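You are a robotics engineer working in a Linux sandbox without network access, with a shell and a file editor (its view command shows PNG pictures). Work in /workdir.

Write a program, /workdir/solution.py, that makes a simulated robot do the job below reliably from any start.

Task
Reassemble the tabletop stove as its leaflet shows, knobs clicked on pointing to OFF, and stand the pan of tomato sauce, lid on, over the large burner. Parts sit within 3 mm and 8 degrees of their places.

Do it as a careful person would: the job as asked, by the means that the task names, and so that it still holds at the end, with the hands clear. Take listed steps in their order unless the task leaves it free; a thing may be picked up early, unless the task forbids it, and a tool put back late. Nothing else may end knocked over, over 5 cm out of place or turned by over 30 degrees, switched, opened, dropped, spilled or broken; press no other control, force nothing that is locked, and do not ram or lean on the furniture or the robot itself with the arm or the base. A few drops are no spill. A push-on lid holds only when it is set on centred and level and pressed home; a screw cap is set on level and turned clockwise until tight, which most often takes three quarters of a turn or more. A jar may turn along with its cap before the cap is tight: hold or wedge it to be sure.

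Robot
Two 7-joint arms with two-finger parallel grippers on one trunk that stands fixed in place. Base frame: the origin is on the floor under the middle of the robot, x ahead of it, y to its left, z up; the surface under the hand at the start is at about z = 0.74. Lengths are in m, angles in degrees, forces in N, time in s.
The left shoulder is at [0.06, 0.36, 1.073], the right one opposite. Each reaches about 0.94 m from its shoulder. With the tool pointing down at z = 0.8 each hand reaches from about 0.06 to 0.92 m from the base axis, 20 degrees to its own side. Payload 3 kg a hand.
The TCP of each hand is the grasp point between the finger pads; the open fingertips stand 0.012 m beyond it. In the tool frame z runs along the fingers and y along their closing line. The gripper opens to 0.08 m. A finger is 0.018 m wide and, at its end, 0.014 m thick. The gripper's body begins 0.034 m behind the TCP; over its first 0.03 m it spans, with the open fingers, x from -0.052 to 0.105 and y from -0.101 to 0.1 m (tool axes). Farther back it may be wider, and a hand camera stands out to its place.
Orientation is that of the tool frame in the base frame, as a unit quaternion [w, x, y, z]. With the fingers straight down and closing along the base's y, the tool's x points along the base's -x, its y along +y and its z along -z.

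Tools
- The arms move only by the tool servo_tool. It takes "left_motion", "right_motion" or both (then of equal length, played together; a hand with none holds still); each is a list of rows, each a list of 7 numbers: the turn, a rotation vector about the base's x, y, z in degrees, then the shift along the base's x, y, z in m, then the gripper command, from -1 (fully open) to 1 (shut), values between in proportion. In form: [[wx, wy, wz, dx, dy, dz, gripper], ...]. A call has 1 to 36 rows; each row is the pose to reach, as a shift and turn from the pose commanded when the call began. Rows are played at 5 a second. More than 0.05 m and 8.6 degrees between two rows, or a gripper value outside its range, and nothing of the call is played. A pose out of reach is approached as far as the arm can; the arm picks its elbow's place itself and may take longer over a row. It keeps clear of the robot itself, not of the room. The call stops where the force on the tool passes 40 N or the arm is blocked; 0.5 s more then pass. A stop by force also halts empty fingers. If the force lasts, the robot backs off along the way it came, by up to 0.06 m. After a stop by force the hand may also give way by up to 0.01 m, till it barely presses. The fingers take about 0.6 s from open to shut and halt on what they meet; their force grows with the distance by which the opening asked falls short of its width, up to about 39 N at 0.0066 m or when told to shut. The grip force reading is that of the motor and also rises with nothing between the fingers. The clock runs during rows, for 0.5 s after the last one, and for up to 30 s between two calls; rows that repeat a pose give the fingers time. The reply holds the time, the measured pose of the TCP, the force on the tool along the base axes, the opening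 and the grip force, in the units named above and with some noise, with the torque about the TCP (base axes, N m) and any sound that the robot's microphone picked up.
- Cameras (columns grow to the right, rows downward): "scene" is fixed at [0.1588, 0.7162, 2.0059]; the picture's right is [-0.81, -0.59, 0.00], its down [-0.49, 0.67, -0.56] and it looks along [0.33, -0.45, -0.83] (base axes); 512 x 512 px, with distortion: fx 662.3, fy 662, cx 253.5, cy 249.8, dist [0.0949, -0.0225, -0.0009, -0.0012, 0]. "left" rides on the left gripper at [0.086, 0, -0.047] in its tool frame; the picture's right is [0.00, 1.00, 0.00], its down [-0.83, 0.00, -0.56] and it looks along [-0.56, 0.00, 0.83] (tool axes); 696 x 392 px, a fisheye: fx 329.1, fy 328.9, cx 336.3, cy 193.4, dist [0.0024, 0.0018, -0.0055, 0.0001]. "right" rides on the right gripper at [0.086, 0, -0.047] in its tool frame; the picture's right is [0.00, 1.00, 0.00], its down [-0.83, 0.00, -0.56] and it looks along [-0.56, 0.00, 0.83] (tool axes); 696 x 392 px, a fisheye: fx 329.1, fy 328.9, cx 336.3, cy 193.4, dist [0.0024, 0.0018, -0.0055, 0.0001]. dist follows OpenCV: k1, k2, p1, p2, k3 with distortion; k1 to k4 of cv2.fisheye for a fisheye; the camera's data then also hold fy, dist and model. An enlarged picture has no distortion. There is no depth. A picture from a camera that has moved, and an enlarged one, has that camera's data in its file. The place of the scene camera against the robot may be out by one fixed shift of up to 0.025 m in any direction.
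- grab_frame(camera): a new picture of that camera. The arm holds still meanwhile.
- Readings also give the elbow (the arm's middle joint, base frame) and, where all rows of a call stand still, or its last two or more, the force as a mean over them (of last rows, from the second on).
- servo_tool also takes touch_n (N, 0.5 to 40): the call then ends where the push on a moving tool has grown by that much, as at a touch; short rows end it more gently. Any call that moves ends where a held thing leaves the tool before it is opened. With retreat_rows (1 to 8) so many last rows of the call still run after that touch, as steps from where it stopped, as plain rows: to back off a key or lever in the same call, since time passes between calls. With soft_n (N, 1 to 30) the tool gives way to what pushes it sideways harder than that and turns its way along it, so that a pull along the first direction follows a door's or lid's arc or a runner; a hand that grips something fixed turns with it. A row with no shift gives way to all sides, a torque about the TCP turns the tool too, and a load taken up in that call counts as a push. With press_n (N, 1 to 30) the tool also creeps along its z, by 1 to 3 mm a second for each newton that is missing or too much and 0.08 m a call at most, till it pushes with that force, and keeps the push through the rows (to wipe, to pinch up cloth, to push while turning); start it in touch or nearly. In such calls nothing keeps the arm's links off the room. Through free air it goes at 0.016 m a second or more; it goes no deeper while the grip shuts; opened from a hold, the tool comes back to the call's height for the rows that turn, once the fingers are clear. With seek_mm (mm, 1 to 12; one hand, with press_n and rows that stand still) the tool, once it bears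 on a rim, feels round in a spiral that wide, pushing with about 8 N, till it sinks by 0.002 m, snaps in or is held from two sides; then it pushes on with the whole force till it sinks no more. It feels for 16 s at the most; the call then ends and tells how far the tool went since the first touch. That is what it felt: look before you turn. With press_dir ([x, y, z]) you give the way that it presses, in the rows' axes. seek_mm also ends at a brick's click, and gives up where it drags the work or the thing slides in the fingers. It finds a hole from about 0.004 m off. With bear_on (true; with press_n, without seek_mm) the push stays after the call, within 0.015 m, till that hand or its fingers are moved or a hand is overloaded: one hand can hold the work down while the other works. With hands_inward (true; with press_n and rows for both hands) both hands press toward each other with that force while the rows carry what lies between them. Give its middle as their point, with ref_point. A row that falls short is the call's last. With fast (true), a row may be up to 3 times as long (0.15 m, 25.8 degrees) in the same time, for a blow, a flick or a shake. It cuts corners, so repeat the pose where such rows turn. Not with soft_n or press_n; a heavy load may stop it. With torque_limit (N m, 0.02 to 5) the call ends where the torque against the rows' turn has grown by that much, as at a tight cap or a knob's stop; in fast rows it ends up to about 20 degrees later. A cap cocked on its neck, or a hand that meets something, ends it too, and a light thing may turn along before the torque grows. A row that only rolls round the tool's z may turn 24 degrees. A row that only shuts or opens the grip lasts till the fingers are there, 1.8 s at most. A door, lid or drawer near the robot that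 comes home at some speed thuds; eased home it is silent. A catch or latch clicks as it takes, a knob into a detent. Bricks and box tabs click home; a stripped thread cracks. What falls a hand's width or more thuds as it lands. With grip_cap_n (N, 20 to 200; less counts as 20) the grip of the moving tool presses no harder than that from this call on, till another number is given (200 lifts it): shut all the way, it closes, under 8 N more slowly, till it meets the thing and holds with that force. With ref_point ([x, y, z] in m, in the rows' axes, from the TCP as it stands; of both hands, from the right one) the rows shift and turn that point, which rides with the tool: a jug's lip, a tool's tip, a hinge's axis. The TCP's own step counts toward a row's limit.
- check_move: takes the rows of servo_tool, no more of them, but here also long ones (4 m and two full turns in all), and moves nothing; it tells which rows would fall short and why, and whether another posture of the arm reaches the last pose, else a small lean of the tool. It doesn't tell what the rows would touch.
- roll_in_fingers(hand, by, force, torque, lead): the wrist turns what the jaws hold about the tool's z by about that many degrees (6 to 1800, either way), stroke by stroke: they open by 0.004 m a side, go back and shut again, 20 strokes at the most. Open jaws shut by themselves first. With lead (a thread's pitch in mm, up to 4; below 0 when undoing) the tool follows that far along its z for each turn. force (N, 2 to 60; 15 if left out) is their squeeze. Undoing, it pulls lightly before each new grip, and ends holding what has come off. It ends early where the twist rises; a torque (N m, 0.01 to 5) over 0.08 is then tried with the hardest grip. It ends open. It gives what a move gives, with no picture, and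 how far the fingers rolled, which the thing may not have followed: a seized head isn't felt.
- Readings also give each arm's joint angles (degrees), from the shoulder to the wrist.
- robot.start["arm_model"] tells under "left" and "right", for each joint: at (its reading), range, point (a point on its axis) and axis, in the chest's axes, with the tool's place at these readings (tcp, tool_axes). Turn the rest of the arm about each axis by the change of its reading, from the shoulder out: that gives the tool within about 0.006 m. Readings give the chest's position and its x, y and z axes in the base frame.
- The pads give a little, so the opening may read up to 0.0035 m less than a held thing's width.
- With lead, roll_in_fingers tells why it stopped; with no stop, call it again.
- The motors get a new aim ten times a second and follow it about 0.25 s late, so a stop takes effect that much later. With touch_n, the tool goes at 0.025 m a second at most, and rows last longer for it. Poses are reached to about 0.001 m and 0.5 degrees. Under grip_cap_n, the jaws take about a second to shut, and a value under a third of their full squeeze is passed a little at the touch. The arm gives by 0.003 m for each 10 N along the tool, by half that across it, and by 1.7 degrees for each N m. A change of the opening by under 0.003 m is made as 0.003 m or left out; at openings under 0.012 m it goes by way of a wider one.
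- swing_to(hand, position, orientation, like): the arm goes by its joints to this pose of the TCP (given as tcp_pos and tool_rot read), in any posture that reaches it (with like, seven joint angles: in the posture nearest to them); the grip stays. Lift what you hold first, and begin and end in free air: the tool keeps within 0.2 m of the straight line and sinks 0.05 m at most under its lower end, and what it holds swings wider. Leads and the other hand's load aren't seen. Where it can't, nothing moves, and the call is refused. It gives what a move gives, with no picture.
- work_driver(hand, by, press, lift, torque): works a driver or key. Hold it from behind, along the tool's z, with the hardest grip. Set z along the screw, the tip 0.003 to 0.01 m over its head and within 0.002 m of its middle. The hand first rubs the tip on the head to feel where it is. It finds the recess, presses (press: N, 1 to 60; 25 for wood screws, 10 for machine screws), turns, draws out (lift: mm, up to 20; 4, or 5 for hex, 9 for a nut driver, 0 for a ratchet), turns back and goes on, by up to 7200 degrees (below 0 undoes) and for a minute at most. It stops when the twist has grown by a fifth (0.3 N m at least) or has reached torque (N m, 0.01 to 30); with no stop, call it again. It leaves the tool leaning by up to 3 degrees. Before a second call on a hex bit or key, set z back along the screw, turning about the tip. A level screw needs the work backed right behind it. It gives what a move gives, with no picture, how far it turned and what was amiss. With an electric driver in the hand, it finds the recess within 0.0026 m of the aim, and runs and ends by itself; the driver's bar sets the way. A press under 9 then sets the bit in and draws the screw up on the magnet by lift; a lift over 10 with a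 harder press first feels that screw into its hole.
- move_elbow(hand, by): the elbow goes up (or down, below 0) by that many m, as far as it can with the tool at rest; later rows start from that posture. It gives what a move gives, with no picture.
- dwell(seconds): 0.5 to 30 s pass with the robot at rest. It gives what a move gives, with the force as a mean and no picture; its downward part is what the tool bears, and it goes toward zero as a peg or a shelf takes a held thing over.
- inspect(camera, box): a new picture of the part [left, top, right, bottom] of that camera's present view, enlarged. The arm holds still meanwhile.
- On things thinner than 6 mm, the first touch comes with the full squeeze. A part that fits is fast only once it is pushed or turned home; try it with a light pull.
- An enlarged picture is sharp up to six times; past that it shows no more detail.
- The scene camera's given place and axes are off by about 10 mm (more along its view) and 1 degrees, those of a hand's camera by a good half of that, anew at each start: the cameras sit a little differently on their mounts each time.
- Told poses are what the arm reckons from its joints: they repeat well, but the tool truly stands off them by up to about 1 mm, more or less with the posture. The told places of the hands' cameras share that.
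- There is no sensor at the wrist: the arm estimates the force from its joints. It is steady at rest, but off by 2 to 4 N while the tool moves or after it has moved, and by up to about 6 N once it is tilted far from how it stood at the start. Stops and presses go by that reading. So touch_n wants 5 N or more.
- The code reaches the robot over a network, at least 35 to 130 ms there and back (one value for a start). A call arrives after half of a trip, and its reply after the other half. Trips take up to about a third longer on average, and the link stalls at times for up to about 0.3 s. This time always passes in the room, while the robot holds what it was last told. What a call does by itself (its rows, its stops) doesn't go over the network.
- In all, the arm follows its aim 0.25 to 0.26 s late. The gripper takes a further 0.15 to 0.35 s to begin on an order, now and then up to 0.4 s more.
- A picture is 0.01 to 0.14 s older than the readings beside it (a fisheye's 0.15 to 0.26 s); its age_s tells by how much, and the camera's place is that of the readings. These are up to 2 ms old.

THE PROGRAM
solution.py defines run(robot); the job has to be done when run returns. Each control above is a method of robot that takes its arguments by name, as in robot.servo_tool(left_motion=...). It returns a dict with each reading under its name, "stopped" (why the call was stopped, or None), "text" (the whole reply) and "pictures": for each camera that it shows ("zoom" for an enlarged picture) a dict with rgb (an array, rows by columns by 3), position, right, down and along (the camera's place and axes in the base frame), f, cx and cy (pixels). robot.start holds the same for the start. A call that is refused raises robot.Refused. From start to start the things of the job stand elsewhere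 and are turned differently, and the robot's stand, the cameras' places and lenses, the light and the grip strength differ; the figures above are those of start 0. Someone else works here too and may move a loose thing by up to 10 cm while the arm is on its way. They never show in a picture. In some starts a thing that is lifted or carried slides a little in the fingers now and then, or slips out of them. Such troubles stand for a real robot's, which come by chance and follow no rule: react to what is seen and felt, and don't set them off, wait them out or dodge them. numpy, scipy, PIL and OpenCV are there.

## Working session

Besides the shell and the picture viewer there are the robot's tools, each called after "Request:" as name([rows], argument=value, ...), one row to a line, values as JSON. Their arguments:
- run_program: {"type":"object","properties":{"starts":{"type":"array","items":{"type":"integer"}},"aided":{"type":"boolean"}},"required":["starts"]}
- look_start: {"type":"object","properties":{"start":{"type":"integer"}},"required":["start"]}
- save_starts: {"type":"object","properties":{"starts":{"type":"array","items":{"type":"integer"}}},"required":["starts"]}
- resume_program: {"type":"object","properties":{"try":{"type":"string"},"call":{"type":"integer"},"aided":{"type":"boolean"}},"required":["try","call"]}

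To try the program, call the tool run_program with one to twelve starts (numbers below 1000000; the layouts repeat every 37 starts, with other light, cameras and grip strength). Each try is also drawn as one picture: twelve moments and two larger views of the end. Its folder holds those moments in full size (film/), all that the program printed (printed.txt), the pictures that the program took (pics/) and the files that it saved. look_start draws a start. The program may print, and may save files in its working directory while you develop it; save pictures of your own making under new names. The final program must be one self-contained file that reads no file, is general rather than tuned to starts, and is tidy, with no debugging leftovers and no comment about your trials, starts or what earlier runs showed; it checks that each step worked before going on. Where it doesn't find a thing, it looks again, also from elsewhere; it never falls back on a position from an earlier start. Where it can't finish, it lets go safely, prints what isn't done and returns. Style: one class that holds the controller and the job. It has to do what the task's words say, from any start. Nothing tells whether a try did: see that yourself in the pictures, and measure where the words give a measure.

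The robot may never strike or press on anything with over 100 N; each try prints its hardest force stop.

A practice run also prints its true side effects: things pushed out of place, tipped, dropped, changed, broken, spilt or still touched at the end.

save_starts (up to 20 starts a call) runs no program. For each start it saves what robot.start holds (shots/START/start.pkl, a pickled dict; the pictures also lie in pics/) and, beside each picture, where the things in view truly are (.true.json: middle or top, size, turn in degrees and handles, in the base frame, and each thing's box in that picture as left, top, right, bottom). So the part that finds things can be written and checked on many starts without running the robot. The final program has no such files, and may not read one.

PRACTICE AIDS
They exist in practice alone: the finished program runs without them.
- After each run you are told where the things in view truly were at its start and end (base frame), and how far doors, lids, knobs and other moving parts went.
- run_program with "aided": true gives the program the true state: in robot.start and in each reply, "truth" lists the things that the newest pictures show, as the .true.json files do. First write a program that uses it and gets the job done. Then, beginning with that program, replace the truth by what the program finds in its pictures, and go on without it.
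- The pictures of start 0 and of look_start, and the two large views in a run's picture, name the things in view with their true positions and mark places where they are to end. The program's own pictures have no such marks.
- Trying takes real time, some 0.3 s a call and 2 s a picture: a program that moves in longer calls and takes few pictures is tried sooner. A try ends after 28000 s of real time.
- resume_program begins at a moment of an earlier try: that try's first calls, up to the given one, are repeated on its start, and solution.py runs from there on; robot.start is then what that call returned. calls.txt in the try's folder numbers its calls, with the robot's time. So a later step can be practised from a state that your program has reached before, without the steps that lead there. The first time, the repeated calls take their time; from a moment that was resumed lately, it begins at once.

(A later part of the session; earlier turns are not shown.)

Request:
run_program(starts=[236,237,238,239,240,241,242,243,244,245,246,247])

```text
start 236: the program ran to its end; ended at 877 s after 461 calls; force stops 0; side effects: none; picture: runs/027_start236/film.png
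truly, at the start (base frame, m): tabletop stove middle [0.586, -0.116, 0.779], turned -89.0 degrees; mixer tube middle [0.731, -0.033, 0.755], turned -63.0 degrees; large burner crown middle [0.726, 0.343, 0.749], turned -70.0 degrees; large flame cap middle [0.769, -0.096, 0.745], turned -109.0 degrees; pan stand middle [0.609, 0.214, 0.766], turned -100.0 degrees; mixer tube middle [0.753, 0.031, 0.755], turned -99.0 degrees; medium burner crown middle [0.933, 0.303, 0.749], turned -98.0 degrees; medium flame cap middle [0.743, -0.253, 0.745], turned -103.0 degrees; pan stand middle [0.811, 0.207, 0.766], turned -95.0 degrees; mixer tube middle [0.818, 0.02, 0.755], turned -82.0 degrees; small burner crown middle [0.839, 0.336, 0.749], turned 5.0 degrees; small flame cap middle [0.81, -0.277, 0.745], turned -84.0 degrees; pan stand middle [0.598, 0.368, 0.766], turned -86.0 degrees; small sauce pan middle [0.898, -0.498, 0.762], turned -100.0 degrees; pan lid middle [0.699, -0.472, 0.759], turned -98.0 degrees; control knob middle [0.49, -0.407, 0.752], turned -71.0 degrees
truly, at the end (base frame, m): tabletop stove middle [0.586, -0.116, 0.779], turned -89.0 degrees; large burner crown middle [0.606, 0.03, 0.815], turned -89.0 degrees; large flame cap middle [0.611, 0.03, 0.826], turned -103.0 degrees; pan stand middle [0.618, -0.262, 0.816], turned -89.0 degrees; medium burner crown middle [0.61, -0.116, 0.815], turned -89.0 degrees; medium flame cap middle [0.614, -0.116, 0.826], turned -85.0 degrees; pan stand middle [0.614, -0.116, 0.816], turned -88.0 degrees; small burner crown middle [0.614, -0.26, 0.815], turned -88.0 degrees; small flame cap middle [0.618, -0.26, 0.826], turned -113.0 degrees; pan stand middle [0.611, 0.029, 0.816], turned -89.0 degrees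; small sauce pan middle [0.591, 0.08, 0.864], turned 112.0 degrees; pan lid middle [0.612, 0.029, 0.9], turned -96.0 degrees; control knob middle [0.512, -0.118, 0.805], turned -89.0 degrees; control knob middle [0.508, 0.027, 0.805], turned -88.0 degrees; control knob middle [0.516, -0.263, 0.805], turned -89.0 degrees; jar lid middle [0.57, 0.603, 0.747], turned -90.0 degrees
Setback: the large cap slipped out of the fingers.
The stove is assembled and the lidded pan stands on it.

start 237: the program ran to its end; ended at 768 s after 409 calls; force stops 0; side effects: none; picture: runs/027_start237/film.png
truly, at the start (base frame, m): tabletop stove middle [0.61, -0.098, 0.779], turned -91.0 degrees; mixer tube middle [0.761, 0.085, 0.755], turned -79.0 degrees; large burner crown middle [0.7, 0.378, 0.749], turned -44.0 degrees; large flame cap middle [0.777, -0.123, 0.745], turned -115.0 degrees; pan stand middle [0.587, 0.213, 0.766], turned -102.0 degrees; mixer tube middle [0.793, 0.04, 0.755], turned -107.0 degrees; medium burner crown middle [0.735, 0.205, 0.749], turned -93.0 degrees; medium flame cap middle [0.761, -0.235, 0.745], turned -89.0 degrees; pan stand middle [0.873, 0.183, 0.766], turned -85.0 degrees; mixer tube middle [0.768, -0.046, 0.755], turned -64.0 degrees; small burner crown middle [0.863, 0.353, 0.749], turned -18.0 degrees; small flame cap middle [0.823, -0.305, 0.745], turned -98.0 degrees; pan stand middle [0.519, 0.374, 0.766], turned -103.0 degrees; small sauce pan middle [0.875, -0.489, 0.762], turned -109.0 degrees; pan lid middle [0.677, -0.45, 0.759], turned -90.0 degrees; control knob middle [0.443, -0.349, 0.752], turned -100.0 degrees
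truly, at the end (base frame, m): tabletop stove middle [0.61, -0.098, 0.779], turned -91.0 degrees; large burner crown middle [0.637, 0.047, 0.815], turned -91.0 degrees; large flame cap middle [0.641, 0.047, 0.826], turned -155.0 degrees; pan stand middle [0.642, 0.046, 0.816], turned -91.0 degrees; medium burner crown middle [0.634, -0.098, 0.815], turned -92.0 degrees; medium flame cap middle [0.638, -0.099, 0.826], turned -120.0 degrees; pan stand middle [0.635, -0.244, 0.816], turned -92.0 degrees; small burner crown middle [0.631, -0.244, 0.815], turned -92.0 degrees; small flame cap middle [0.636, -0.244, 0.826], turned -50.0 degrees; pan stand middle [0.638, -0.099, 0.816], turned -92.0 degrees; small sauce pan middle [0.624, 0.096, 0.864], turned 109.0 degrees; pan lid middle [0.642, 0.044, 0.9], turned -91.0 degrees; control knob middle [0.536, -0.097, 0.805], turned -92.0 degrees; control knob middle [0.539, 0.048, 0.805], turned -91.0 degrees; control knob middle [0.533, -0.242, 0.805], turned -91.0 degrees; jar lid middle [0.57, 0.603, 0.747], turned -90.0 degrees
The stove is assembled and the lidded pan stands on it.

start 238: the program ran to its end; ended at 1237 s after 415 calls; force stops 0; side effects: none; picture: runs/027_start238/film.png
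truly, at the start (base frame, m): tabletop stove middle [0.607, -0.108, 0.779], turned -85.0 degrees; mixer tube middle [0.816, 0.077, 0.755], turned -88.0 degrees; large burner crown middle [0.696, 0.347, 0.749], turned -77.0 degrees; large flame cap middle [0.795, -0.098, 0.745], turned -85.0 degrees; pan stand middle [0.569, 0.211, 0.766], turned -84.0 degrees; mixer tube middle [0.83, 0.034, 0.755], turned -61.0 degrees; medium burner crown middle [0.929, 0.266, 0.749], turned -135.0 degrees; medium flame cap middle [0.825, -0.183, 0.745], turned -94.0 degrees; pan stand middle [0.757, 0.218, 0.766], turned -82.0 degrees; mixer tube middle [0.779, -0.039, 0.755], turned -60.0 degrees; small burner crown middle [0.9, 0.38, 0.749], turned 2.0 degrees; small flame cap middle [0.784, -0.27, 0.745], turned -81.0 degrees; pan stand middle [0.552, 0.393, 0.766], turned -69.0 degrees; small sauce pan middle [0.867, -0.479, 0.762], turned -102.0 degrees; pan lid middle [0.677, -0.454, 0.759], turned -95.0 degrees; control knob middle [0.484, -0.383, 0.752], turned -101.0 degrees
truly, at the end (base frame, m): tabletop stove middle [0.607, -0.108, 0.779], turned -85.0 degrees; mixer tube middle [0.635, -0.106, 0.809], turned -93.0 degrees; large burner crown middle [0.618, 0.039, 0.815], turned -84.0 degrees; large flame cap middle [0.795, -0.098, 0.745], turned -85.0 degrees; pan stand middle [0.569, 0.211, 0.766], turned -84.0 degrees; mixer tube middle [0.649, -0.249, 0.809], turned -66.0 degrees; medium burner crown middle [0.955, 0.194, 0.749], turned -138.0 degrees; medium flame cap middle [0.825, -0.183, 0.745], turned -94.0 degrees; pan stand middle [0.757, 0.218, 0.766], turned -82.0 degrees; mixer tube middle [0.622, 0.039, 0.809], turned -66.0 degrees; small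 burner crown middle [0.645, -0.25, 0.815], turned -83.0 degrees; small flame cap middle [0.784, -0.27, 0.745], turned -81.0 degrees; pan stand middle [0.552, 0.393, 0.766], turned -69.0 degrees; small sauce pan middle [0.867, -0.479, 0.762], turned -102.0 degrees; pan lid middle [0.677, -0.454, 0.759], turned -95.0 degrees; control knob middle [0.484, -0.383, 0.752], turned -101.0 degrees
Setback: the medium crown is not between the fingers.
Setback: there is no way to carry the medium crown.
Setback: there is no way to carry the medium crown.
Setback: there is no way to carry the medium crown.
Setback: there is no way to carry the medium crown.
Setback: there is no way to carry the medium crown.
Setback: there is no way to carry the medium crown.
Setback: there is no way to carry the medium crown.
Setback: there is no way to carry the medium crown.
Setback: there is no way to carry the medium crown.
Setback: there is no way to carry the medium crown.
Setback: there is no way to carry the medium crown.
Setback: there is no way to carry the medium crown.
Setback: there is no way to carry the medium crown.
Setback: there is no way to carry the medium crown.
Setback: there is no way to carry the medium crown.
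Setback: there is no way to carry the medium crown.
Not done. Still to be fitted: medium crown, large cap, medium cap, small cap, knob, knob, knob, stand, stand, stand, pan, lid.

start 239: the program ran to its end; ended at 790 s after 432 calls; force stops 0; side effects: none; picture: runs/027_start239/film.png
truly, at the start (base frame, m): tabletop stove middle [0.593, -0.126, 0.779], turned -89.0 degrees; mixer tube middle [0.749, 0.059, 0.755], turned -94.0 degrees; large burner crown middle [0.726, 0.343, 0.749], turned -70.0 degrees; large flame cap middle [0.803, -0.138, 0.745], turned -101.0 degrees; pan stand middle [0.538, 0.193, 0.766], turned -111.0 degrees; mixer tube middle [0.737, -0.052, 0.755], turned -61.0 degrees; medium burner crown middle [0.869, 0.336, 0.749], turned -117.0 degrees; medium flame cap middle [0.793, -0.232, 0.745], turned -96.0 degrees; pan stand middle [0.797, 0.2, 0.766], turned -115.0 degrees; mixer tube middle [0.727, -0.134, 0.755], turned -72.0 degrees; small burner crown middle [0.817, 0.441, 0.749], turned -17.0 degrees; small flame cap middle [0.755, -0.334, 0.745], turned -59.0 degrees; pan stand middle [0.592, 0.395, 0.766], turned -107.0 degrees; small sauce pan middle [0.831, -0.522, 0.762], turned -97.0 degrees; pan lid middle [0.677, -0.45, 0.759], turned -90.0 degrees; control knob middle [0.438, -0.277, 0.752], turned -101.0 degrees
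truly, at the end (base frame, m): tabletop stove middle [0.593, -0.126, 0.779], turned -89.0 degrees; large burner crown middle [0.614, 0.02, 0.815], turned -89.0 degrees; large flame cap middle [0.619, 0.02, 0.826], turned -98.0 degrees; pan stand middle [0.623, -0.27, 0.816], turned -89.0 degrees; medium burner crown middle [0.617, -0.125, 0.815], turned -89.0 degrees; medium flame cap middle [0.621, -0.126, 0.826], turned -74.0 degrees; pan stand middle [0.621, -0.125, 0.816], turned -89.0 degrees; small burner crown middle [0.619, -0.271, 0.815], turned -89.0 degrees; small flame cap middle [0.625, -0.271, 0.826], turned -57.0 degrees; pan stand middle [0.619, 0.02, 0.816], turned -89.0 degrees; small sauce pan middle [0.599, 0.07, 0.864], turned 111.0 degrees; pan lid middle [0.62, 0.019, 0.9], turned -89.0 degrees; control knob middle [0.521, -0.272, 0.805], turned -89.0 degrees; control knob middle [0.516, 0.018, 0.805], turned -89.0 degrees; control knob middle [0.519, -0.127, 0.805], turned -89.0 degrees; jar lid middle [0.57, 0.603, 0.747], turned -90.0 degrees
Setback: something has been moved.
The stove is assembled and the lidded pan stands on it.

start 240: the program ran to its end; ended at 806 s after 429 calls; force stops 0; side effects: none; picture: runs/027_start240/film.png
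truly, at the start (base frame, m): tabletop stove middle [0.6, -0.106, 0.779], turned -84.0 degrees; mixer tube middle [0.826, 0.051, 0.755], turned -111.0 degrees; large burner crown middle [0.675, 0.386, 0.749], turned -72.0 degrees; large flame cap middle [0.792, -0.109, 0.745], turned -114.0 degrees; pan stand middle [0.556, 0.218, 0.766], turned -86.0 degrees; mixer tube middle [0.831, -0.032, 0.755], turned -100.0 degrees; medium burner crown middle [0.879, 0.332, 0.749], turned -116.0 degrees; medium flame cap middle [0.809, -0.239, 0.745], turned -106.0 degrees; pan stand middle [0.716, 0.216, 0.766], turned -85.0 degrees; mixer tube middle [0.767, 0.03, 0.755], turned -120.0 degrees; small burner crown middle [0.789, 0.352, 0.749], turned -36.0 degrees; small flame cap middle [0.821, -0.329, 0.745], turned -87.0 degrees; pan stand middle [0.506, 0.376, 0.766], turned -89.0 degrees; small sauce pan middle [0.822, -0.505, 0.762], turned -90.0 degrees; pan lid middle [0.677, -0.45, 0.759], turned -90.0 degrees; control knob middle [0.498, -0.411, 0.752], turned -53.0 degrees
truly, at the end (base frame, m): tabletop stove middle [0.6, -0.106, 0.779], turned -84.0 degrees; large burner crown middle [0.607, 0.041, 0.815], turned -84.0 degrees; large flame cap middle [0.612, 0.041, 0.826], turned -128.0 degrees; pan stand middle [0.643, -0.248, 0.816], turned -84.0 degrees; medium burner crown middle [0.623, -0.103, 0.815], turned -83.0 degrees; medium flame cap middle [0.628, -0.102, 0.826], turned -89.0 degrees; pan stand middle [0.612, 0.042, 0.816], turned -84.0 degrees; small burner crown middle [0.64, -0.247, 0.815], turned -84.0 degrees; small flame cap middle [0.644, -0.247, 0.826], turned -91.0 degrees; pan stand middle [0.628, -0.103, 0.816], turned -84.0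 degrees; small sauce pan middle [0.588, 0.091, 0.864], turned 116.0 degrees; pan lid middle [0.613, 0.042, 0.9], turned -93.0 degrees; control knob middle [0.511, 0.031, 0.805], turned -84.0 degrees; control knob middle [0.542, -0.258, 0.805], turned -84.0 degrees; control knob middle [0.526, -0.114, 0.805], turned -85.0 degrees; jar lid middle [0.57, 0.603, 0.747], turned -90.0 degrees
The stove is assembled and the lidded pan stands on it.

start 241: the program ran to its end; ended at 912 s after 469 calls; force stops 0; side effects: none; picture: runs/027_start241/film.png
truly, at the start (base frame, m): tabletop stove middle [0.611, -0.096, 0.779], turned -91.0 degrees; mixer tube middle [0.827, 0.071, 0.755], turned -75.0 degrees; large burner crown middle [0.67, 0.369, 0.749], turned -44.0 degrees; large flame cap middle [0.782, -0.141, 0.745], turned -97.0 degrees; pan stand middle [0.613, 0.216, 0.766], turned -85.0 degrees; mixer tube middle [0.755, -0.072, 0.755], turned -112.0 degrees; medium burner crown middle [0.937, 0.289, 0.749], turned -97.0 degrees; medium flame cap middle [0.769, -0.223, 0.745], turned -80.0 degrees; pan stand middle [0.76, 0.206, 0.766], turned -89.0 degrees; mixer tube middle [0.811, -0.058, 0.755], turned -58.0 degrees; small burner crown middle [0.801, 0.435, 0.749], turned -41.0 degrees; small flame cap middle [0.832, -0.317, 0.745], turned -101.0 degrees; pan stand middle [0.504, 0.379, 0.766], turned -62.0 degrees; small sauce pan middle [0.902, -0.501, 0.762], turned -114.0 degrees; pan lid middle [0.688, -0.439, 0.759], turned -91.0 degrees; control knob middle [0.504, -0.39, 0.752], turned -95.0 degrees
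truly, at the end (base frame, m): tabletop stove middle [0.611, -0.096, 0.779], turned -91.0 degrees; large burner crown middle [0.637, 0.049, 0.815], turned -91.0 degrees; large flame cap middle [0.641, 0.049, 0.826], turned -68.0 degrees; pan stand middle [0.641, 0.049, 0.816], turned -91.0 degrees; medium burner crown middle [0.635, -0.097, 0.815], turned -91.0 degrees; medium flame cap middle [0.639, -0.098, 0.826], turned -81.0 degrees; pan stand middle [0.636, -0.242, 0.816], turned -92.0 degrees; small burner crown middle [0.633, -0.242, 0.815], turned -92.0 degrees; small flame cap middle [0.637, -0.242, 0.826], turned -113.0 degrees; pan stand middle [0.639, -0.096, 0.816], turned -91.0 degrees; small sauce pan middle [0.624, 0.1, 0.864], turned 109.0 degrees; pan lid middle [0.641, 0.05, 0.9], turned -92.0 degrees; control knob middle [0.534, -0.24, 0.805], turned -91.0 degrees; control knob middle [0.539, 0.05, 0.805], turned -91.0 degrees; control knob middle [0.537, -0.095, 0.805], turned -91.0 degrees; jar lid middle [0.57, 0.603, 0.747], turned -90.0 degrees
Setback: the small crown slipped out of the fingers.
Setback: the small crown slipped out of the fingers.
The stove is assembled and the lidded pan stands on it.

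start 242: the program ran to its end; ended at 1093 s after 548 calls; force stops 0; side effects: none; picture: runs/027_start242/film.png
truly, at the start (base frame, m): tabletop stove middle [0.604, -0.104, 0.779], turned -95.0 degrees; mixer tube middle [0.837, 0.105, 0.755], turned -72.0 degrees; large burner crown middle [0.726, 0.343, 0.749], turned -70.0 degrees; large flame cap middle [0.787, -0.073, 0.745], turned -91.0 degrees; pan stand middle [0.535, 0.216, 0.766], turned -94.0 degrees; mixer tube middle [0.765, -0.017, 0.755], turned -95.0 degrees; medium burner crown middle [0.932, 0.277, 0.749], turned -92.0 degrees; medium flame cap middle [0.8, -0.15, 0.745], turned -81.0 degrees; pan stand middle [0.744, 0.216, 0.766], turned -80.0 degrees; mixer tube middle [0.811, 0.017, 0.755], turned -93.0 degrees; small burner crown middle [0.842, 0.35, 0.749], turned -46.0 degrees; small flame cap middle [0.821, -0.257, 0.745], turned -97.0 degrees; pan stand middle [0.589, 0.373, 0.766], turned -102.0 degrees; small sauce pan middle [0.906, -0.509, 0.762], turned -94.0 degrees; pan lid middle [0.678, -0.45, 0.759], turned -87.0 degrees; control knob middle [0.56, -0.402, 0.752], turned -84.0 degrees
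truly, at the end (base frame, m): tabletop stove middle [0.604, -0.104, 0.779], turned -95.0 degrees; large burner crown middle [0.642, 0.038, 0.815], turned -95.0 degrees; large flame cap middle [0.646, 0.038, 0.826], turned -126.0 degrees; pan stand middle [0.62, -0.251, 0.816], turned -96.0 degrees; medium burner crown middle [0.629, -0.106, 0.815], turned -95.0 degrees; medium flame cap middle [0.633, -0.107, 0.826], turned -97.0 degrees; pan stand middle [0.645, 0.038, 0.816], turned -95.0 degrees; small burner crown middle [0.615, -0.25, 0.815], turned -95.0 degrees; small flame cap middle [0.62, -0.25, 0.826], turned -52.0 degrees; pan stand middle [0.633, -0.107, 0.816], turned -96.0 degrees; small sauce pan middle [0.633, 0.09, 0.864], turned 105.0 degrees; pan lid middle [0.647, 0.038, 0.9], turned -83.0 degrees; control knob middle [0.544, 0.047, 0.805], turned -96.0 degrees; control knob middle [0.517, -0.242, 0.805], turned -95.0 degrees; control knob middle [0.531, -0.097, 0.805], turned -96.0 degrees; preserving rack middle [0.645, 0.845, 0.791], turned -90.0 degrees
Setback: the small crown does not go into its place.
Setback: the hand met something on its way down to the medium crown.
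The stove is assembled and the lidded pan stands on it.

start 243: the program ran to its end; ended at 809 s after 426 calls; force stops 0; side effects: none; picture: runs/027_start243/film.png
truly, at the start (base frame, m): tabletop stove middle [0.623, -0.106, 0.779], turned -88.0 degrees; mixer tube middle [0.824, 0.075, 0.755], turned -123.0 degrees; large burner crown middle [0.681, 0.363, 0.749], turned -64.0 degrees; large flame cap middle [0.808, -0.082, 0.745], turned -97.0 degrees; pan stand middle [0.49, 0.222, 0.766], turned -90.0 degrees; mixer tube middle [0.829, -0.018, 0.755], turned -86.0 degrees; medium burner crown middle [0.787, 0.319, 0.749], turned -94.0 degrees; medium flame cap middle [0.779, -0.186, 0.745], turned -88.0 degrees; pan stand middle [0.773, 0.202, 0.766], turned -81.0 degrees; mixer tube middle [0.78, 0.051, 0.755], turned -108.0 degrees; small burner crown middle [0.891, 0.341, 0.749], turned -4.0 degrees; small flame cap middle [0.778, -0.253, 0.745], turned -107.0 degrees; pan stand middle [0.539, 0.377, 0.766], turned -92.0 degrees; small sauce pan middle [0.882, -0.486, 0.762], turned -109.0 degrees; pan lid middle [0.68, -0.449, 0.759], turned -86.0 degrees; control knob middle [0.47, -0.299, 0.752], turned -87.0 degrees
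truly, at the end (base frame, m): tabletop stove middle [0.623, -0.106, 0.779], turned -88.0 degrees; large burner crown middle [0.643, 0.039, 0.815], turned -88.0 degrees; large flame cap middle [0.647, 0.04, 0.826], turned -114.0 degrees; pan stand middle [0.655, -0.251, 0.816], turned -88.0 degrees; medium burner crown middle [0.647, -0.106, 0.815], turned -88.0 degrees; medium flame cap middle [0.651, -0.106, 0.826], turned -97.0 degrees; pan stand middle [0.647, 0.04, 0.816], turned -88.0 degrees; small burner crown middle [0.652, -0.251, 0.815], turned -88.0 degrees; small flame cap middle [0.657, -0.25, 0.826], turned -105.0 degrees; pan stand middle [0.652, -0.105, 0.816], turned -88.0 degrees; small sauce pan middle [0.628, 0.09, 0.864], turned 112.0 degrees; pan lid middle [0.648, 0.039, 0.9], turned -84.0 degrees; control knob middle [0.554, -0.254, 0.805], turned -89.0 degrees; control knob middle [0.545, 0.036, 0.805], turned -88.0 degrees; control knob middle [0.549, -0.109, 0.805], turned -88.0 degrees; jar lid middle [0.57, 0.603, 0.747], turned -90.0 degrees
Setback: the small cap slipped out of the fingers.
The stove is assembled and the lidded pan stands on it.

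start 244: the program ran to its end; ended at 881 s after 452 calls; force stops 0; side effects: none; picture: runs/027_start244/film.png
truly, at the start (base frame, m): tabletop stove middle [0.594, -0.111, 0.779], turned -88.0 degrees; mixer tube middle [0.769, 0.113, 0.755], turned -128.0 degrees; large burner crown middle [0.818, 0.251, 0.749], turned -97.0 degrees; large flame cap middle [0.811, -0.101, 0.745], turned -117.0 degrees; pan stand middle [0.538, 0.213, 0.766], turned -104.0 degrees; mixer tube middle [0.753, -0.015, 0.755], turned -118.0 degrees; medium burner crown middle [0.919, 0.232, 0.749], turned -133.0 degrees; medium flame cap middle [0.802, -0.205, 0.745], turned -122.0 degrees; pan stand middle [0.699, 0.207, 0.766], turned -92.0 degrees; mixer tube middle [0.742, 0.052, 0.755], turned -99.0 degrees; small burner crown middle [0.797, 0.448, 0.749], turned -55.0 degrees; small flame cap middle [0.779, -0.313, 0.745], turned -91.0 degrees; pan stand middle [0.537, 0.398, 0.766], turned -77.0 degrees; small sauce pan middle [0.856, -0.496, 0.762], turned -110.0 degrees; pan lid middle [0.677, -0.45, 0.759], turned -90.0 degrees; control knob middle [0.462, -0.368, 0.752], turned -88.0 degrees
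truly, at the end (base frame, m): tabletop stove middle [0.594, -0.111, 0.779], turned -88.0 degrees; large burner crown middle [0.613, 0.034, 0.815], turned -89.0 degrees; large flame cap middle [0.617, 0.034, 0.826], turned -127.0 degrees; pan stand middle [0.628, -0.255, 0.816], turned -88.0 degrees; medium burner crown middle [0.618, -0.11, 0.815], turned -88.0 degrees; medium flame cap middle [0.622, -0.11, 0.826], turned -120.0 degrees; pan stand middle [0.617, 0.034, 0.816], turned -88.0 degrees; small burner crown middle [0.624, -0.256, 0.815], turned -87.0 degrees; small flame cap middle [0.628, -0.255, 0.826], turned -89.0 degrees; pan stand middle [0.623, -0.11, 0.816], turned -88.0 degrees; small sauce pan middle [0.596, 0.085, 0.864], turned 112.0 degrees; pan lid middle [0.617, 0.034, 0.9], turned -92.0 degrees; control knob middle [0.515, 0.031, 0.805], turned -88.0 degrees; control knob middle [0.52, -0.114, 0.805], turned -88.0 degrees; control knob middle [0.526, -0.259, 0.805], turned -88.0 degrees; jar lid middle [0.57, 0.603, 0.747], turned -90.0 degrees
Setback: something has been moved.
Setback: the stand slipped out of the fingers.
The stove is assembled and the lidded pan stands on it.

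start 245: the program ran to its end; ended at 993 s after 505 calls; force stops 0; side effects: none; picture: runs/027_start245/film.png
truly, at the start (base frame, m): tabletop stove middle [0.65, -0.118, 0.779], turned -89.0 degrees; mixer tube middle [0.833, 0.078, 0.755], turned -70.0 degrees; large burner crown middle [0.726, 0.343, 0.749], turned -70.0 degrees; large flame cap middle [0.813, -0.147, 0.745], turned -93.0 degrees; pan stand middle [0.491, 0.213, 0.766], turned -82.0 degrees; mixer tube middle [0.793, -0.072, 0.755], turned -110.0 degrees; medium burner crown middle [0.922, 0.267, 0.749], turned -123.0 degrees; medium flame cap middle [0.804, -0.229, 0.745], turned -82.0 degrees; pan stand middle [0.771, 0.196, 0.766], turned -73.0 degrees; mixer tube middle [0.785, 0.018, 0.755], turned -84.0 degrees; small burner crown middle [0.822, 0.331, 0.749], turned -57.0 degrees; small flame cap middle [0.82, -0.302, 0.745], turned -74.0 degrees; pan stand middle [0.587, 0.378, 0.766], turned -101.0 degrees; small sauce pan middle [0.837, -0.514, 0.762], turned -99.0 degrees; pan lid middle [0.671, -0.444, 0.759], turned -89.0 degrees; control knob middle [0.473, -0.377, 0.752], turned -88.0 degrees
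truly, at the end (base frame, m): tabletop stove middle [0.65, -0.118, 0.779], turned -89.0 degrees; large burner crown middle [0.672, 0.028, 0.815], turned -89.0 degrees; large flame cap middle [0.677, 0.028, 0.826], turned -92.0 degrees; pan stand middle [0.68, -0.262, 0.816], turned -89.0 degrees; medium burner crown middle [0.674, -0.117, 0.815], turned -89.0 degrees; medium flame cap middle [0.679, -0.117, 0.826], turned -102.0 degrees; pan stand middle [0.678, -0.118, 0.816], turned -90.0 degrees; small burner crown middle [0.677, -0.262, 0.815], turned -89.0 degrees; small flame cap middle [0.681, -0.262, 0.826], turned -84.0 degrees; pan stand middle [0.675, 0.028, 0.816], turned -89.0 degrees; small sauce pan middle [0.657, 0.078, 0.864], turned 111.0 degrees; pan lid middle [0.677, 0.027, 0.9], turned -88.0 degrees; control knob middle [0.574, 0.026, 0.805], turned -90.0 degrees; control knob middle [0.578, -0.264, 0.805], turned -89.0 degrees; control knob middle [0.576, -0.119, 0.805], turned -90.0 degrees; jar lid middle [0.57, 0.603, 0.747], turned -90.0 degrees
Setback: the tube slipped out of the fingers.
The stove is assembled and the lidded pan stands on it.

start 246: the program ran to its end; ended at 874 s after 455 calls; force stops 0; side effects: none; picture: runs/027_start246/film.png
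truly, at the start (base frame, m): tabletop stove middle [0.629, -0.127, 0.779], turned -92.0 degrees; mixer tube middle [0.827, 0.007, 0.755], turned -79.0 degrees; large burner crown middle [0.667, 0.394, 0.749], turned -106.0 degrees; large flame cap middle [0.813, -0.094, 0.745], turned -95.0 degrees; pan stand middle [0.504, 0.19, 0.766], turned -101.0 degrees; mixer tube middle [0.836, -0.025, 0.755], turned -78.0 degrees; medium burner crown middle [0.876, 0.338, 0.749], turned -139.0 degrees; medium flame cap middle [0.811, -0.205, 0.745], turned -92.0 degrees; pan stand middle [0.824, 0.199, 0.766], turned -122.0 degrees; mixer tube middle [0.782, -0.013, 0.755], turned -79.0 degrees; small burner crown middle [0.756, 0.416, 0.749], turned -8.0 degrees; small flame cap middle [0.829, -0.312, 0.745], turned -72.0 degrees; pan stand middle [0.509, 0.399, 0.766], turned -112.0 degrees; small sauce pan middle [0.865, -0.502, 0.762], turned -90.0 degrees; pan lid middle [0.68, -0.466, 0.759], turned -84.0 degrees; control knob middle [0.449, -0.341, 0.752], turned -96.0 degrees
truly, at the end (base frame, m): tabletop stove middle [0.629, -0.127, 0.779], turned -92.0 degrees; large burner crown middle [0.658, 0.017, 0.815], turned -92.0 degrees; large flame cap middle [0.662, 0.016, 0.826], turned -118.0 degrees; pan stand middle [0.651, -0.273, 0.816], turned -92.0 degrees; medium burner crown middle [0.654, -0.127, 0.815], turned -93.0 degrees; medium flame cap middle [0.659, -0.127, 0.826], turned -125.0 degrees; pan stand middle [0.663, 0.018, 0.816], turned -92.0 degrees; small burner crown middle [0.647, -0.272, 0.815], turned -92.0 degrees; small flame cap middle [0.652, -0.273, 0.826], turned -73.0 degrees; pan stand middle [0.658, -0.128, 0.816], turned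 -93.0 degrees; small sauce pan middle [0.645, 0.068, 0.864], turned 108.0 degrees; pan lid middle [0.662, 0.017, 0.9], turned -85.0 degrees; control knob middle [0.56, 0.021, 0.805], turned -92.0 degrees; control knob middle [0.555, -0.124, 0.805], turned -93.0 degrees; control knob middle [0.55, -0.269, 0.805], turned -92.0 degrees; jar lid middle [0.57, 0.603, 0.747], turned -90.0 degrees
Setback: the large crown slipped out of the fingers.
Setback: the small cap slipped out of the fingers.
The stove is assembled and the lidded pan stands on it.

start 247: the program ran to its end; ended at 938 s after 478 calls; force stops 0; side effects: none; picture: runs/027_start247/film.png
truly, at the start (base frame, m): tabletop stove middle [0.64, -0.104, 0.779], turned -87.0 degrees; mixer tube middle [0.829, 0.081, 0.755], turned -119.0 degrees; large burner crown middle [0.728, 0.34, 0.749], turned -86.0 degrees; large flame cap middle [0.803, -0.108, 0.745], turned -90.0 degrees; pan stand middle [0.608, 0.225, 0.766], turned -91.0 degrees; mixer tube middle [0.782, -0.051, 0.755], turned -96.0 degrees; medium burner crown middle [0.9, 0.24, 0.749], turned -152.0 degrees; medium flame cap middle [0.819, -0.223, 0.745], turned -101.0 degrees; pan stand middle [0.753, 0.21, 0.766], turned -83.0 degrees; mixer tube middle [0.828, 0.009, 0.755], turned -63.0 degrees; small burner crown middle [0.913, 0.334, 0.749], turned -63.0 degrees; small flame cap middle [0.82, -0.313, 0.745], turned -83.0 degrees; pan stand middle [0.585, 0.391, 0.766], turned -104.0 degrees; small sauce pan middle [0.835, -0.505, 0.762], turned -94.0 degrees; pan lid middle [0.675, -0.43, 0.759], turned -91.0 degrees; control knob middle [0.447, -0.304, 0.752], turned -69.0 degrees
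truly, at the end (base frame, m): tabletop stove middle [0.64, -0.104, 0.779], turned -87.0 degrees; large burner crown middle [0.658, 0.041, 0.815], turned -88.0 degrees; large flame cap middle [0.662, 0.042, 0.826], turned -68.0 degrees; pan stand middle [0.676, -0.248, 0.816], turned -87.0 degrees; medium burner crown middle [0.664, -0.104, 0.815], turned -88.0 degrees; medium flame cap middle [0.668, -0.103, 0.826], turned -88.0 degrees; pan stand middle [0.662, 0.041, 0.816], turned -87.0 degrees; small burner crown middle [0.671, -0.249, 0.815], turned -88.0 degrees; small flame cap middle [0.675, -0.249, 0.826], turned -101.0 degrees; pan stand middle [0.668, -0.104, 0.816], turned -88.0 degrees; small sauce pan middle [0.641, 0.091, 0.864], turned 113.0 degrees; pan lid middle [0.663, 0.04, 0.9], turned -88.0 degrees; control knob middle [0.567, -0.108, 0.805], turned -88.0 degrees; control knob middle [0.573, -0.253, 0.805], turned -87.0 degrees; control knob middle [0.56, 0.037, 0.805], turned -88.0 degrees; jar lid middle [0.57, 0.603, 0.747], turned -90.0 degrees
Setback: the tube slipped out of the fingers.
Setback: the hand met something on its way down to the pan.
The stove is assembled and the lidded pan stands on it.
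```

```bash
cd /workdir; python dev/sum.py runs/027_start* | cut -c1-160; grep -n "medium crown" runs/027_start238/dbg.txt | head -20; grep -B12 -A14 "not between" runs/027_start238/dbg.txt
```

```text
== runs/027_start236 461 calls; checks 18 max xy 1.2 min found 0.58 jams 2 seeks 0
      [116]    hold [-2.5  0.   0.5] [-0.2  0.3  0.6] 0.7 310
   [231] TROUBLE the large cap slipped out of the fingers at [ 0.72 -0.06  0.86] thud
== runs/027_start237 409 calls; checks 18 max xy 1.9 min found 0.6 jams 0 seeks 0
== runs/027_start238 415 calls; checks 5 max xy 0.8 min found 0.66 jams 3 seeks 0
   [131] TROUBLE the medium crown is not between the fingers 
   [182] TROUBLE there is no way to carry the medium crown 
   [200] TROUBLE there is no way to carry the medium crown 
   [215] TROUBLE there is no way to carry the medium crown 
   [230] TROUBLE there is no way to carry the medium crown 
   [245] TROUBLE there is no way to carry the medium crown 
   [260] TROUBLE there is no way to carry the medium crown 
   [277] TROUBLE there is no way to carry the medium crown 
   [292] TROUBLE there is no way to carry the medium crown 
   [307] TROUBLE there is no way to carry the medium crown 
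   [322] TROUBLE there is no way to carry the medium crown 
   [337] TROUBLE there is no way to carry the medium crown 
   [354] TROUBLE there is no way to carry the medium crown 
   [369] TROUBLE there is no way to carry the medium crown 
   [384] TROUBLE there is no way to carry the medium crown 
   [399] TROUBLE there is no way to carry the medium crown 
   [414] TROUBLE there is no way to carry the medium crown 
== runs/027_start239 432 calls; checks 18 max xy 1.1 min found 0.57 jams 1 seeks 0
   [159] TROUBLE something has been moved 
== runs/027_start240 429 calls; checks 18 max xy 1.1 min found 0.58 jams 0 seeks 0
   [307]    miss [ 0.1 -0.7 -3.1] [-0.4  0.4 -0.1] 
== runs/027_start241 469 calls; checks 18 max xy 1.4 min found 0.52 jams 0 seeks 0
   [142] TROUBLE the small crown slipped out of the fingers at [0.42 0.1  0.85] 
   [158] TROUBLE the small crown slipped out of the fingers at [0.42 0.11 0.85] thud
      [184]    hold [ 0.3 -0.1  0.2] [ 0.9  5.8 -1.3] 0.72 223
      [363]    hold [-0.8  0.   0.1] [ 0.1  4.2 -0.1] 0.83 353
== runs/027_start242 548 calls; checks 18 max xy 1.2 min found 0.58 jams 2 seeks 0
   [177] TROUBLE the small crown does not go into its place 
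   [234] TROUBLE the hand met something on its way down to the medium crown 
      [282]    hold [-0.2 -0.2  0.2] [ 1.2  0.1 -5.5] 0.71 284
== runs/027_start243 426 calls; checks 18 max xy 0.8 min found 0.57 jams 0 seeks 0
      [159]    hold [-0.6 -0.1 -0.4] [ 0.6 -1.2 -3.3] 0.74 235
   [176] TROUBLE the small cap slipped out of the fingers at [ 0.78 -0.25  0.85] 
      [250]    hold [-0.1  0.1 -2.5] [-0.5 -2.8 -0.5] 0.89 80
      [319]    hold [ 0.8 -0.1 -0.2] [-0.   3.9  0.2] 0.8 358
== runs/027_start244 452 calls; checks 18 max xy 1.1 min found 0.62 jams 0 seeks 0
      [50]    hold [ 0.1 -0.  -1.7] [-0.   0.2 -0. ] 0.92 54
   [122] TROUBLE something has been moved 
      [248]    hold [-0.3 -0.1 -1.2] [ 0.  -2.6  0.1] 0.91 93
      [268]    hold [-0.5 -0.1 -1.2] [ 0.  -3.   0.6] 0.88 79
   [363] TROUBLE the stand slipped out of the fingers at [0.73 0.24 0.9 ] 
== runs/027_start245 505 calls; checks 18 max xy 1.0 min found 0.51 jams 2 seeks 0
   [49] TROUBLE the tube slipped out of the fingers at [0.78 0.01 0.85] 
      [85]    hold [-0.4 -0.1 -2.1] [-0.1 -7.   0. ] 0.84 52
== runs/027_start246 455 calls; checks 18 max xy 0.9 min found 0.57 jams 1 seeks 0
   [113] TROUBLE the large crown slipped out of the fingers at [0.67 0.39 0.78] 
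   [223] TROUBLE the small cap slipped out of the fingers at [ 0.83 -0.31  0.85] 
== runs/027_start247 478 calls; checks 18 max xy 1.0 min found 0.56 jams 1 seeks 0
   [88] TROUBLE the tube slipped out of the fingers at [ 0.78 -0.05  0.86] 
   [389] TROUBLE the hand met something on its way down to the pan 
17:[40] found medium crown [931.9 263.2 740.7 -44.    0. ] 0.75 0.29
74:[126] 265s medium crown [931.9 263.2 740.  -44.    0. ] -> stopover left [166.  30.   0.] [   0.415   -0.103    0.757 -144.538   30.       0.   ] 5.5
77:[131] TROUBLE the medium crown is not between the fingers
78:[136] found medium crown [958.3 189.8 740.  -47.6   0. ] 0.77 0.52
104:[182] TROUBLE there is no way to carry the medium crown
115:[200] found medium crown [958.  190.3 740.5 -46.9   0. ] 0.73 0.27
117:[200] TROUBLE there is no way to carry the medium crown
129:[215] found medium crown [958.5 190.8 740.3 -46.7   0. ] 0.76 0.24
130:[215] TROUBLE there is no way to carry the medium crown
141:[230] found medium crown [957.5 191.  741.1 -47.    0. ] 0.74 0.31
143:[230] TROUBLE there is no way to carry the medium crown
154:[245] found medium crown [958.2 190.8 740.6 -46.6   0. ] 0.71 0.24
156:[245] TROUBLE there is no way to carry the medium crown
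168:[260] found medium crown [958.4 190.5 739.9 -46.7   0. ] 0.73 0.25
169:[260] TROUBLE there is no way to carry the medium crown
182:[277] found medium crown [958.8 191.3 740.  -47.2   0. ] 0.74 0.34
184:[277] TROUBLE there is no way to carry the medium crown
195:[292] found medium crown [958.7 190.2 740.1 -46.7   0. ] 0.74 0.28
197:[292] TROUBLE there is no way to carry the medium crown
209:[307] found medium crown [958.6 191.  739.9 -47.1   0. ] 0.74 0.24
[113]    close [700.5 348.1 740.   13.2   0.1] 0.76 300 off [-0.6  0.   0.2]
[114]    gap 0.0594 of 0.06
[118]    hold [ 0.2  0.  -0.1] [-0.  -0.1  0.2] 0.7 301
[118]    base [ 0.4 -0.5  0.1] 0.82 243
[120]    hold [-0.1 -0.   0. ] [ 0.   0.  -0.2] 0.69 295
[120]    base [-0.   0.2  0.2] 0.79 451
[122]    short -0.1 off [0.6 0.4] push 2.2
[126]    base [ 0.  0. -0.] 0.8 138
[126]    CHECK large crown [ 0.7  0.3 -0.1] [0.1 0.1 0.1] 0.66 314
[126] 265s medium crown [931.9 263.2 740.  -44.    0. ] -> stopover left [166.  30.   0.] [   0.415   -0.103    0.757 -144.538   30.       0.   ] 5.5
[129]    above [931.9 262.5 740.1 -44.3   0. ] 0.73 292 
[130]    short 1.0 off [-0.  -0.4] push 0.5
[131] TROUBLE the medium crown is not between the fingers
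[136] found medium crown [958.3 189.8 740.  -47.6   0. ] 0.77 0.52
[136] 294s small crown [899.2 384.7 740.   91.4   0. ] -> stopover left [141.  35.   0.] [ 0.424  0.206  0.757 55.462 35.     0.   ] 3.4
[140]    above [899.9 384.  740.   92.3   0. ] 0.8 269 
[141]    short 0.6 off [-0.3 -0.5] push 0.5
[142]    close [899.9 383.8 740.5  92.8   0.1] 0.88 245 off [-0.1 -0.4 -0.1]
[143]    gap 0.0389 of 0.04
[148]    hold [-0.1 -0.   0.1] [ 0.1 -0.1  0.1] 0.8 236
[150]    ! the force on the tool changed by as much as w None
[150]    short 0.1 off [0.5 0.4] push 1.3
[153] 343s small crown [420.5 200.3 740.    5.5   0. ] -> place right [45. 20.  0.] [ 0.652 -0.246  0.823 45.462 19.996 -0.025] 1.4
[157]    above [420.6 200.8 740.    4.7   0. ] 0.71 269 
[158]    short 0.2 off [0.4 0.8] push -0.3
[159]    close [420.4 201.2 740.4   5.2   0.1] 0.82 262 off [-0.8  0.2  0. ]
[161]    gap 0.0391 of 0.04
```

```bash
cd /workdir; grep -B26 -A22 "does not go into" runs/027_start242/dbg.txt;  grep -B8 -A22 "met something" runs/027_start242/dbg.txt; echo; grep -B12 -A16 "met something" runs/027_start247/dbg.txt | grep -v found
```

```text
[118]    close [845.3 352.4 740.3  43.2   0.1] 0.75 230 off [ 0.1 -0.2  0.2]
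[119]    gap 0.0391 of 0.04
[123]    hold [ 0.2 -0.2 -0.4] [ 0.2 -0.1  0.3] 0.63 206
[123]    base [-0.1  0.3 -1.5] 0.81 241
[125]    hold [-0.1  0.   0.1] [-0.2  0.1 -0.5] 0.68 206
[125]    base [ 0.  -0.  -0.1] 0.6 448
[127]    short 1.5 off [0.6 0.3] push 5.8
[130]    hold [-0.  -0.1 -0. ] [ 0.   0.2 -0.1] 0.68 212
[132]    short 1.6 off [0.8 0. ] push 3.6
[135]    hold [-0.  0.  0.] [-0.1  0.3 -0.1] 0.68 206
[137]    short 1.4 off [0.5 0.3] push 4.8
[140]    hold [-0.  -0.   0.1] [ 0.1 -0.  -0. ] 0.68 205
[142]    short 1.6 off [ 0.2 -0.4] push 4.3
[145]    hold [ 0. -0. -0.] [0.  0.4 0. ] 0.69 204
[147]    short 1.5 off [ 0.4 -0.5] push 3.0
[150]    hold [ 0.1  0.  -0. ] [0. 0. 0.] 0.69 205
[152]    short 1.5 off [-0.2  0.6] push 4.2
[155]    hold [ 0.  0. -0.] [-0.2  0.1 -0.2] 0.7 205
[157]    short 1.7 off [ 0.1 -0.3] push 5.2
[160]    hold [ 0. -0.  0.] [0.2 0.4 0. ] 0.7 204
[162]    short 4.5 off [ 0.8 -0.9] push 7.5
[165]    hold [-0.  0.  0.] [-0.  -0.1  0.1] 0.73 205
[167]    short 1.5 off [-0.1  0.2] push 4.0
[170]    hold [-0.1  0.   0. ] [-0.   0.7 -0.6] 0.68 205
[172]    short 1.6 off [-0.1 -0.4] push 4.1
[175]    hold [0. 0. 0.] [-0.   0.1 -0.1] 0.69 205
[177] TROUBLE the small crown does not go into its place
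[181]    hold [ 0.2 -0.  -0.1] [ 0.2 -0.3  0.2] 0.73 205
[183]    short -0.8 off [-0.  -0.1] push 2.9
[201] found knob [ 479.9 -477.8  739.5  -43.5    0. ] 0.92 0.7
[201] found small cap [ 822.2 -255.4  739.2   -0.     0. ] 0.93 0.68
[201] found knob [ 545.3 -514.1  739.6   79.     0. ] 0.89 0.65
[201] found lid [ 678.8 -449.4  740.3    0.     0. ] 0.84 0.64
[201] found knob [ 561.1 -401.2  738.6    7.4    0. ] 0.87 0.63
[201] found medium cap [ 800.8 -148.6  739.9   -0.     0. ] 0.87 0.62
[201] found large cap [787.1 -72.2 740.   -0.    0. ] 0.84 0.6
[201] found small crown [421.7 -59.4 740.2  12.8   0. ] 0.78 0.5
[201] found stand [535.2 216.1 741.   86.1   0. ] 0.87 0.38
[201] found pan [ 911.7 -453.4  739.3  -93.9    0. ] 0.67 0.31
[201] found stand [744.3 215.3 739.9  10.    0. ] 0.81 0.3
[201] found stand [588.4 372.2 741.4  78.1   0. ] 0.82 0.29
[201] found medium crown [935.8 276.9 740.   -2.1   0. ] 0.69 0.27
[207]    still knob False [-0.9  0.1 -0.3] 0.1 0.94 284
[207]    still tube True [1.1 0.1 0.8] 1.5 0.88 131
[207]    still tube True [0.5 0.5 1.3] 0.7 0.85 191
[207] 405s small crown [421.7 -59.4 740.   12.8   0. ] -> place right [-27.  -0.   0.] [  0.618  -0.251   0.819 -45.404   0.04    0.021] 1.4
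[211]    above [421.7 -59.7 739.5  13.1   0. ] 0.7 265 
[212]    short -0.3 off [0.4 1. ] push 1.0
[213]    close [421.5 -59.4 739.9  13.1   0.1] 0.78 241 off [-0.2 -0.9  0.7]
[221]    hold [ 0.1  0.  -0.1] [ 0.1  0.  -0. ] 0.7 220
[221]    base [-0.1 -0.   0. ] 0.81 438
[223]    short 0.2 off [0.1 0.6] push 3.4
[227]    base [-0.3 -0.1  0.2] 0.84 157
[227]    CHECK small crown [0.5 0.6 0.2] [-0.1 -0.2  0.4] 0.67 231
[227] 442s medium crown [935.8 276.9 740.   -2.1   0. ] -> stopover left [-162.   40.    0.] [   0.413   -0.102    0.757 -165.347   40.       0.   ] 5.5
[232]    above [936.3 276.8 740.6  -1.7   0. ] 0.76 273 
[233]    short 3.9 off [ 1.4 -0.2] push 0.3
[234] TROUBLE the hand met something on its way down to the medium crown
[252] found lid [ 678.7 -449.8  740.4    0.     0. ] 0.86 0.68
[252] found knob [ 561.  -401.5  739.4    6.8    0. ] 0.88 0.63
[252] found large cap [787.2 -72.7 740.    0.    0. ] 0.87 0.56
[252] found medium cap [ 800.8 -149.4  739.9    0.     0. ] 0.87 0.54
[252] found small cap [ 821.8 -256.4  739.8    0.     0. ] 0.87 0.54
[252] found knob [ 479.8 -478.2  739.   -45.     0. ] 0.81 0.53
[252] found knob [ 544.4 -513.9  739.8   81.9    0. ] 0.76 0.45
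[252] found stand [535.  214.9 739.2  85.9   0. ] 0.84 0.37
[252] found stand [744.3 215.  739.6  10.    0. ] 0.82 0.33
[252] found stand [588.8 372.8 738.9  78.2   0. ] 0.81 0.32
[252] found pan [ 910.7 -453.6  741.1  -93.4    0.1] 0.65 0.27
[252] found medium crown [ 935.9  276.6  739.9 -172.1    0. ] 0.66 0.21
[252] 500s medium crown [ 935.9  276.6  740.  -172.1    0. ] -> stopover left [-172.   35.    0.] [ 0.427  0.139  0.757 -5.347 35.     0.   ] 5.1
[256]    above [936.4 276.9 741.    4.    0. ] 0.77 284 turned
[256] 541s medium crown [936.4 276.9 741.    4.    0. ] -> stopover left [-166.   35.    0.] [   0.416    0.135    0.757 -130.347   35.       0.   ] 5.7
[258]    above [936.4 276.7 741.3   3.6   0. ] 0.76 291 
[259]    short -0.5 off [ 0.1 -0.3] push 2.0
[260]    close [936.4 276.8 740.3   3.7   0. ] 0.8 272 off [ 0.2 -0.4 -0.4]
[261]    gap 0.0488 of 0.05
[266]    hold [ 1.  -0.2 -0.7] [ 0.7 -1.9 -0.7] 0.68 259
[268]    short -0.9 off [-0.6 -0.2] push 3.1
[271] 573s medium crown [419.3 139.8 740.   39.7   0. ] -> place right [-10.  12.   0.] [  0.634  -0.108   0.822 -55.347  12.042   0.046] 1.5

[372]    gap 0.006 of 0.006
[377]    hold [ 0.3 -0.1  0.7] [ 0.1 -0.5  0.1] 0.87 322
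[377]    base [ 0.4 -1.1 -0.2] 0.72 102
[379]    hold [-0.   0.1  0. ] [-0.  -0.  -0.1] 0.85 322
[379]    base [-0.1  0.1  0.1] 0.73 200
[381]    short -0.2 off [ 0.4 -0.2] push 1.8
[385]    base [ 0.1 -0.   0.1] 0.72 107
[385]    CHECK stand [ 0.4 -0.2 -0.1] [-0.1 -0.1  0.4] 0.84 493
[385] push [ 839.4 -452.4  740.   -93.6    0. ] to [ 839.4 -452.4  740.  -132.6    0. ] 1.4
[388]    above [ 839.2 -451.6  740.5  -94.     0.1] 0.76 426 
[389]    ! the force on the tool changed by as much as w None
[389]    short 13.4 off [ 1. -0.] push -0.1
[389] TROUBLE the hand met something on its way down to the pan
[408] push [ 902.1 -496.9  740.   -97.3    0. ] to [ 874.6 -469.3  740.   -97.3    0. ] 1.0
[412]    above [ 903.  -496.1  741.   -97.5    0. ] 0.86 347 
[413]    short 0.4 off [ 0.6 -1. ] push 0.9
[417]    pushed [ 876.5 -470.3  740.8  -97.2    0. ] guess [ 875.5 -468.4  741.   -97.5    0. ] 0.84 279
[417] push [ 876.5 -470.3  740.8  -97.2    0. ] to [ 876.5 -470.3  740.8 -139.2    0. ] 2.2
[421]    above [ 877.  -469.9  740.7  -97.2    0.1] 0.75 333 
[422]    short 0.2 off [-0.4  0.4] push -0.8
[427]    pushed [ 882.  -476.2  740.7 -145.2    0.1] guess [ 877.  -469.9  740.7 -139.2    0.1] 0.74 329
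[427] 826s pan [ 882.  -476.2  740.7 -145.2    0.1] -> place right [-145.   33.   -0.] [  0.625   0.132   0.873 112.595  33.055  -0.054] 3.4
[430]    base [ 0.3 -0.4  0.5] 0.86 126
[434]    above [ 881.9 -476.2  740.6 -145.2    0.1] 0.79 263 
[435]    short 1.8 off [-0.2 -0.2] push 2.0
[436]    close [ 881.6 -476.6  741.1 -144.9    0.2] 0.75 145 off [ 0.8  0.5 -0.9]
[438]    gap 0.02 of 0.02
```

```bash
cd /workdir; cat dev/slides.py | head -40; python dev/slides.py runs/0[12]* 2>&1 | tail -70
```

```text
import numpy as np,sys,re,collections
R=collections.Counter(); N=collections.Counter(); S=collections.Counter()
for d in sys.argv[1:]:
    try: L=open(d+'/dbg.txt').read().split('\n')
    except Exception: continue
    for l in L:
        m=re.match(r'\[(\d+)\] \d+s (.*?) \[.*->',l)
        if m: kind=m[2].split()[-1]; first=True
        elif ' gap ' in l: N[kind]+=1
        elif 'slipped' in l: S[kind]+=1
        elif ' hold ' in l:
            x=[float(x) for x in re.findall(r'-?\d+\.?\d*',l.split('hold')[1])]
            if x[2]<-2: R[kind]+=1
print('carries',N,'\nslides',R,'\nslips',S)
carries Counter({'tube': 482, 'crown': 438, 'cap': 285, 'knob': 224, 'stand': 209, 'pan': 74, 'lid': 73}) 
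slides Counter({'knob': 9, 'crown': 8, 'tube': 8, 'lid': 5, 'stand': 2, 'cap': 1}) 
slips Counter({'tube': 51, 'crown': 35, 'cap': 22, 'stand': 12, 'lid': 8, 'knob': 5})
```

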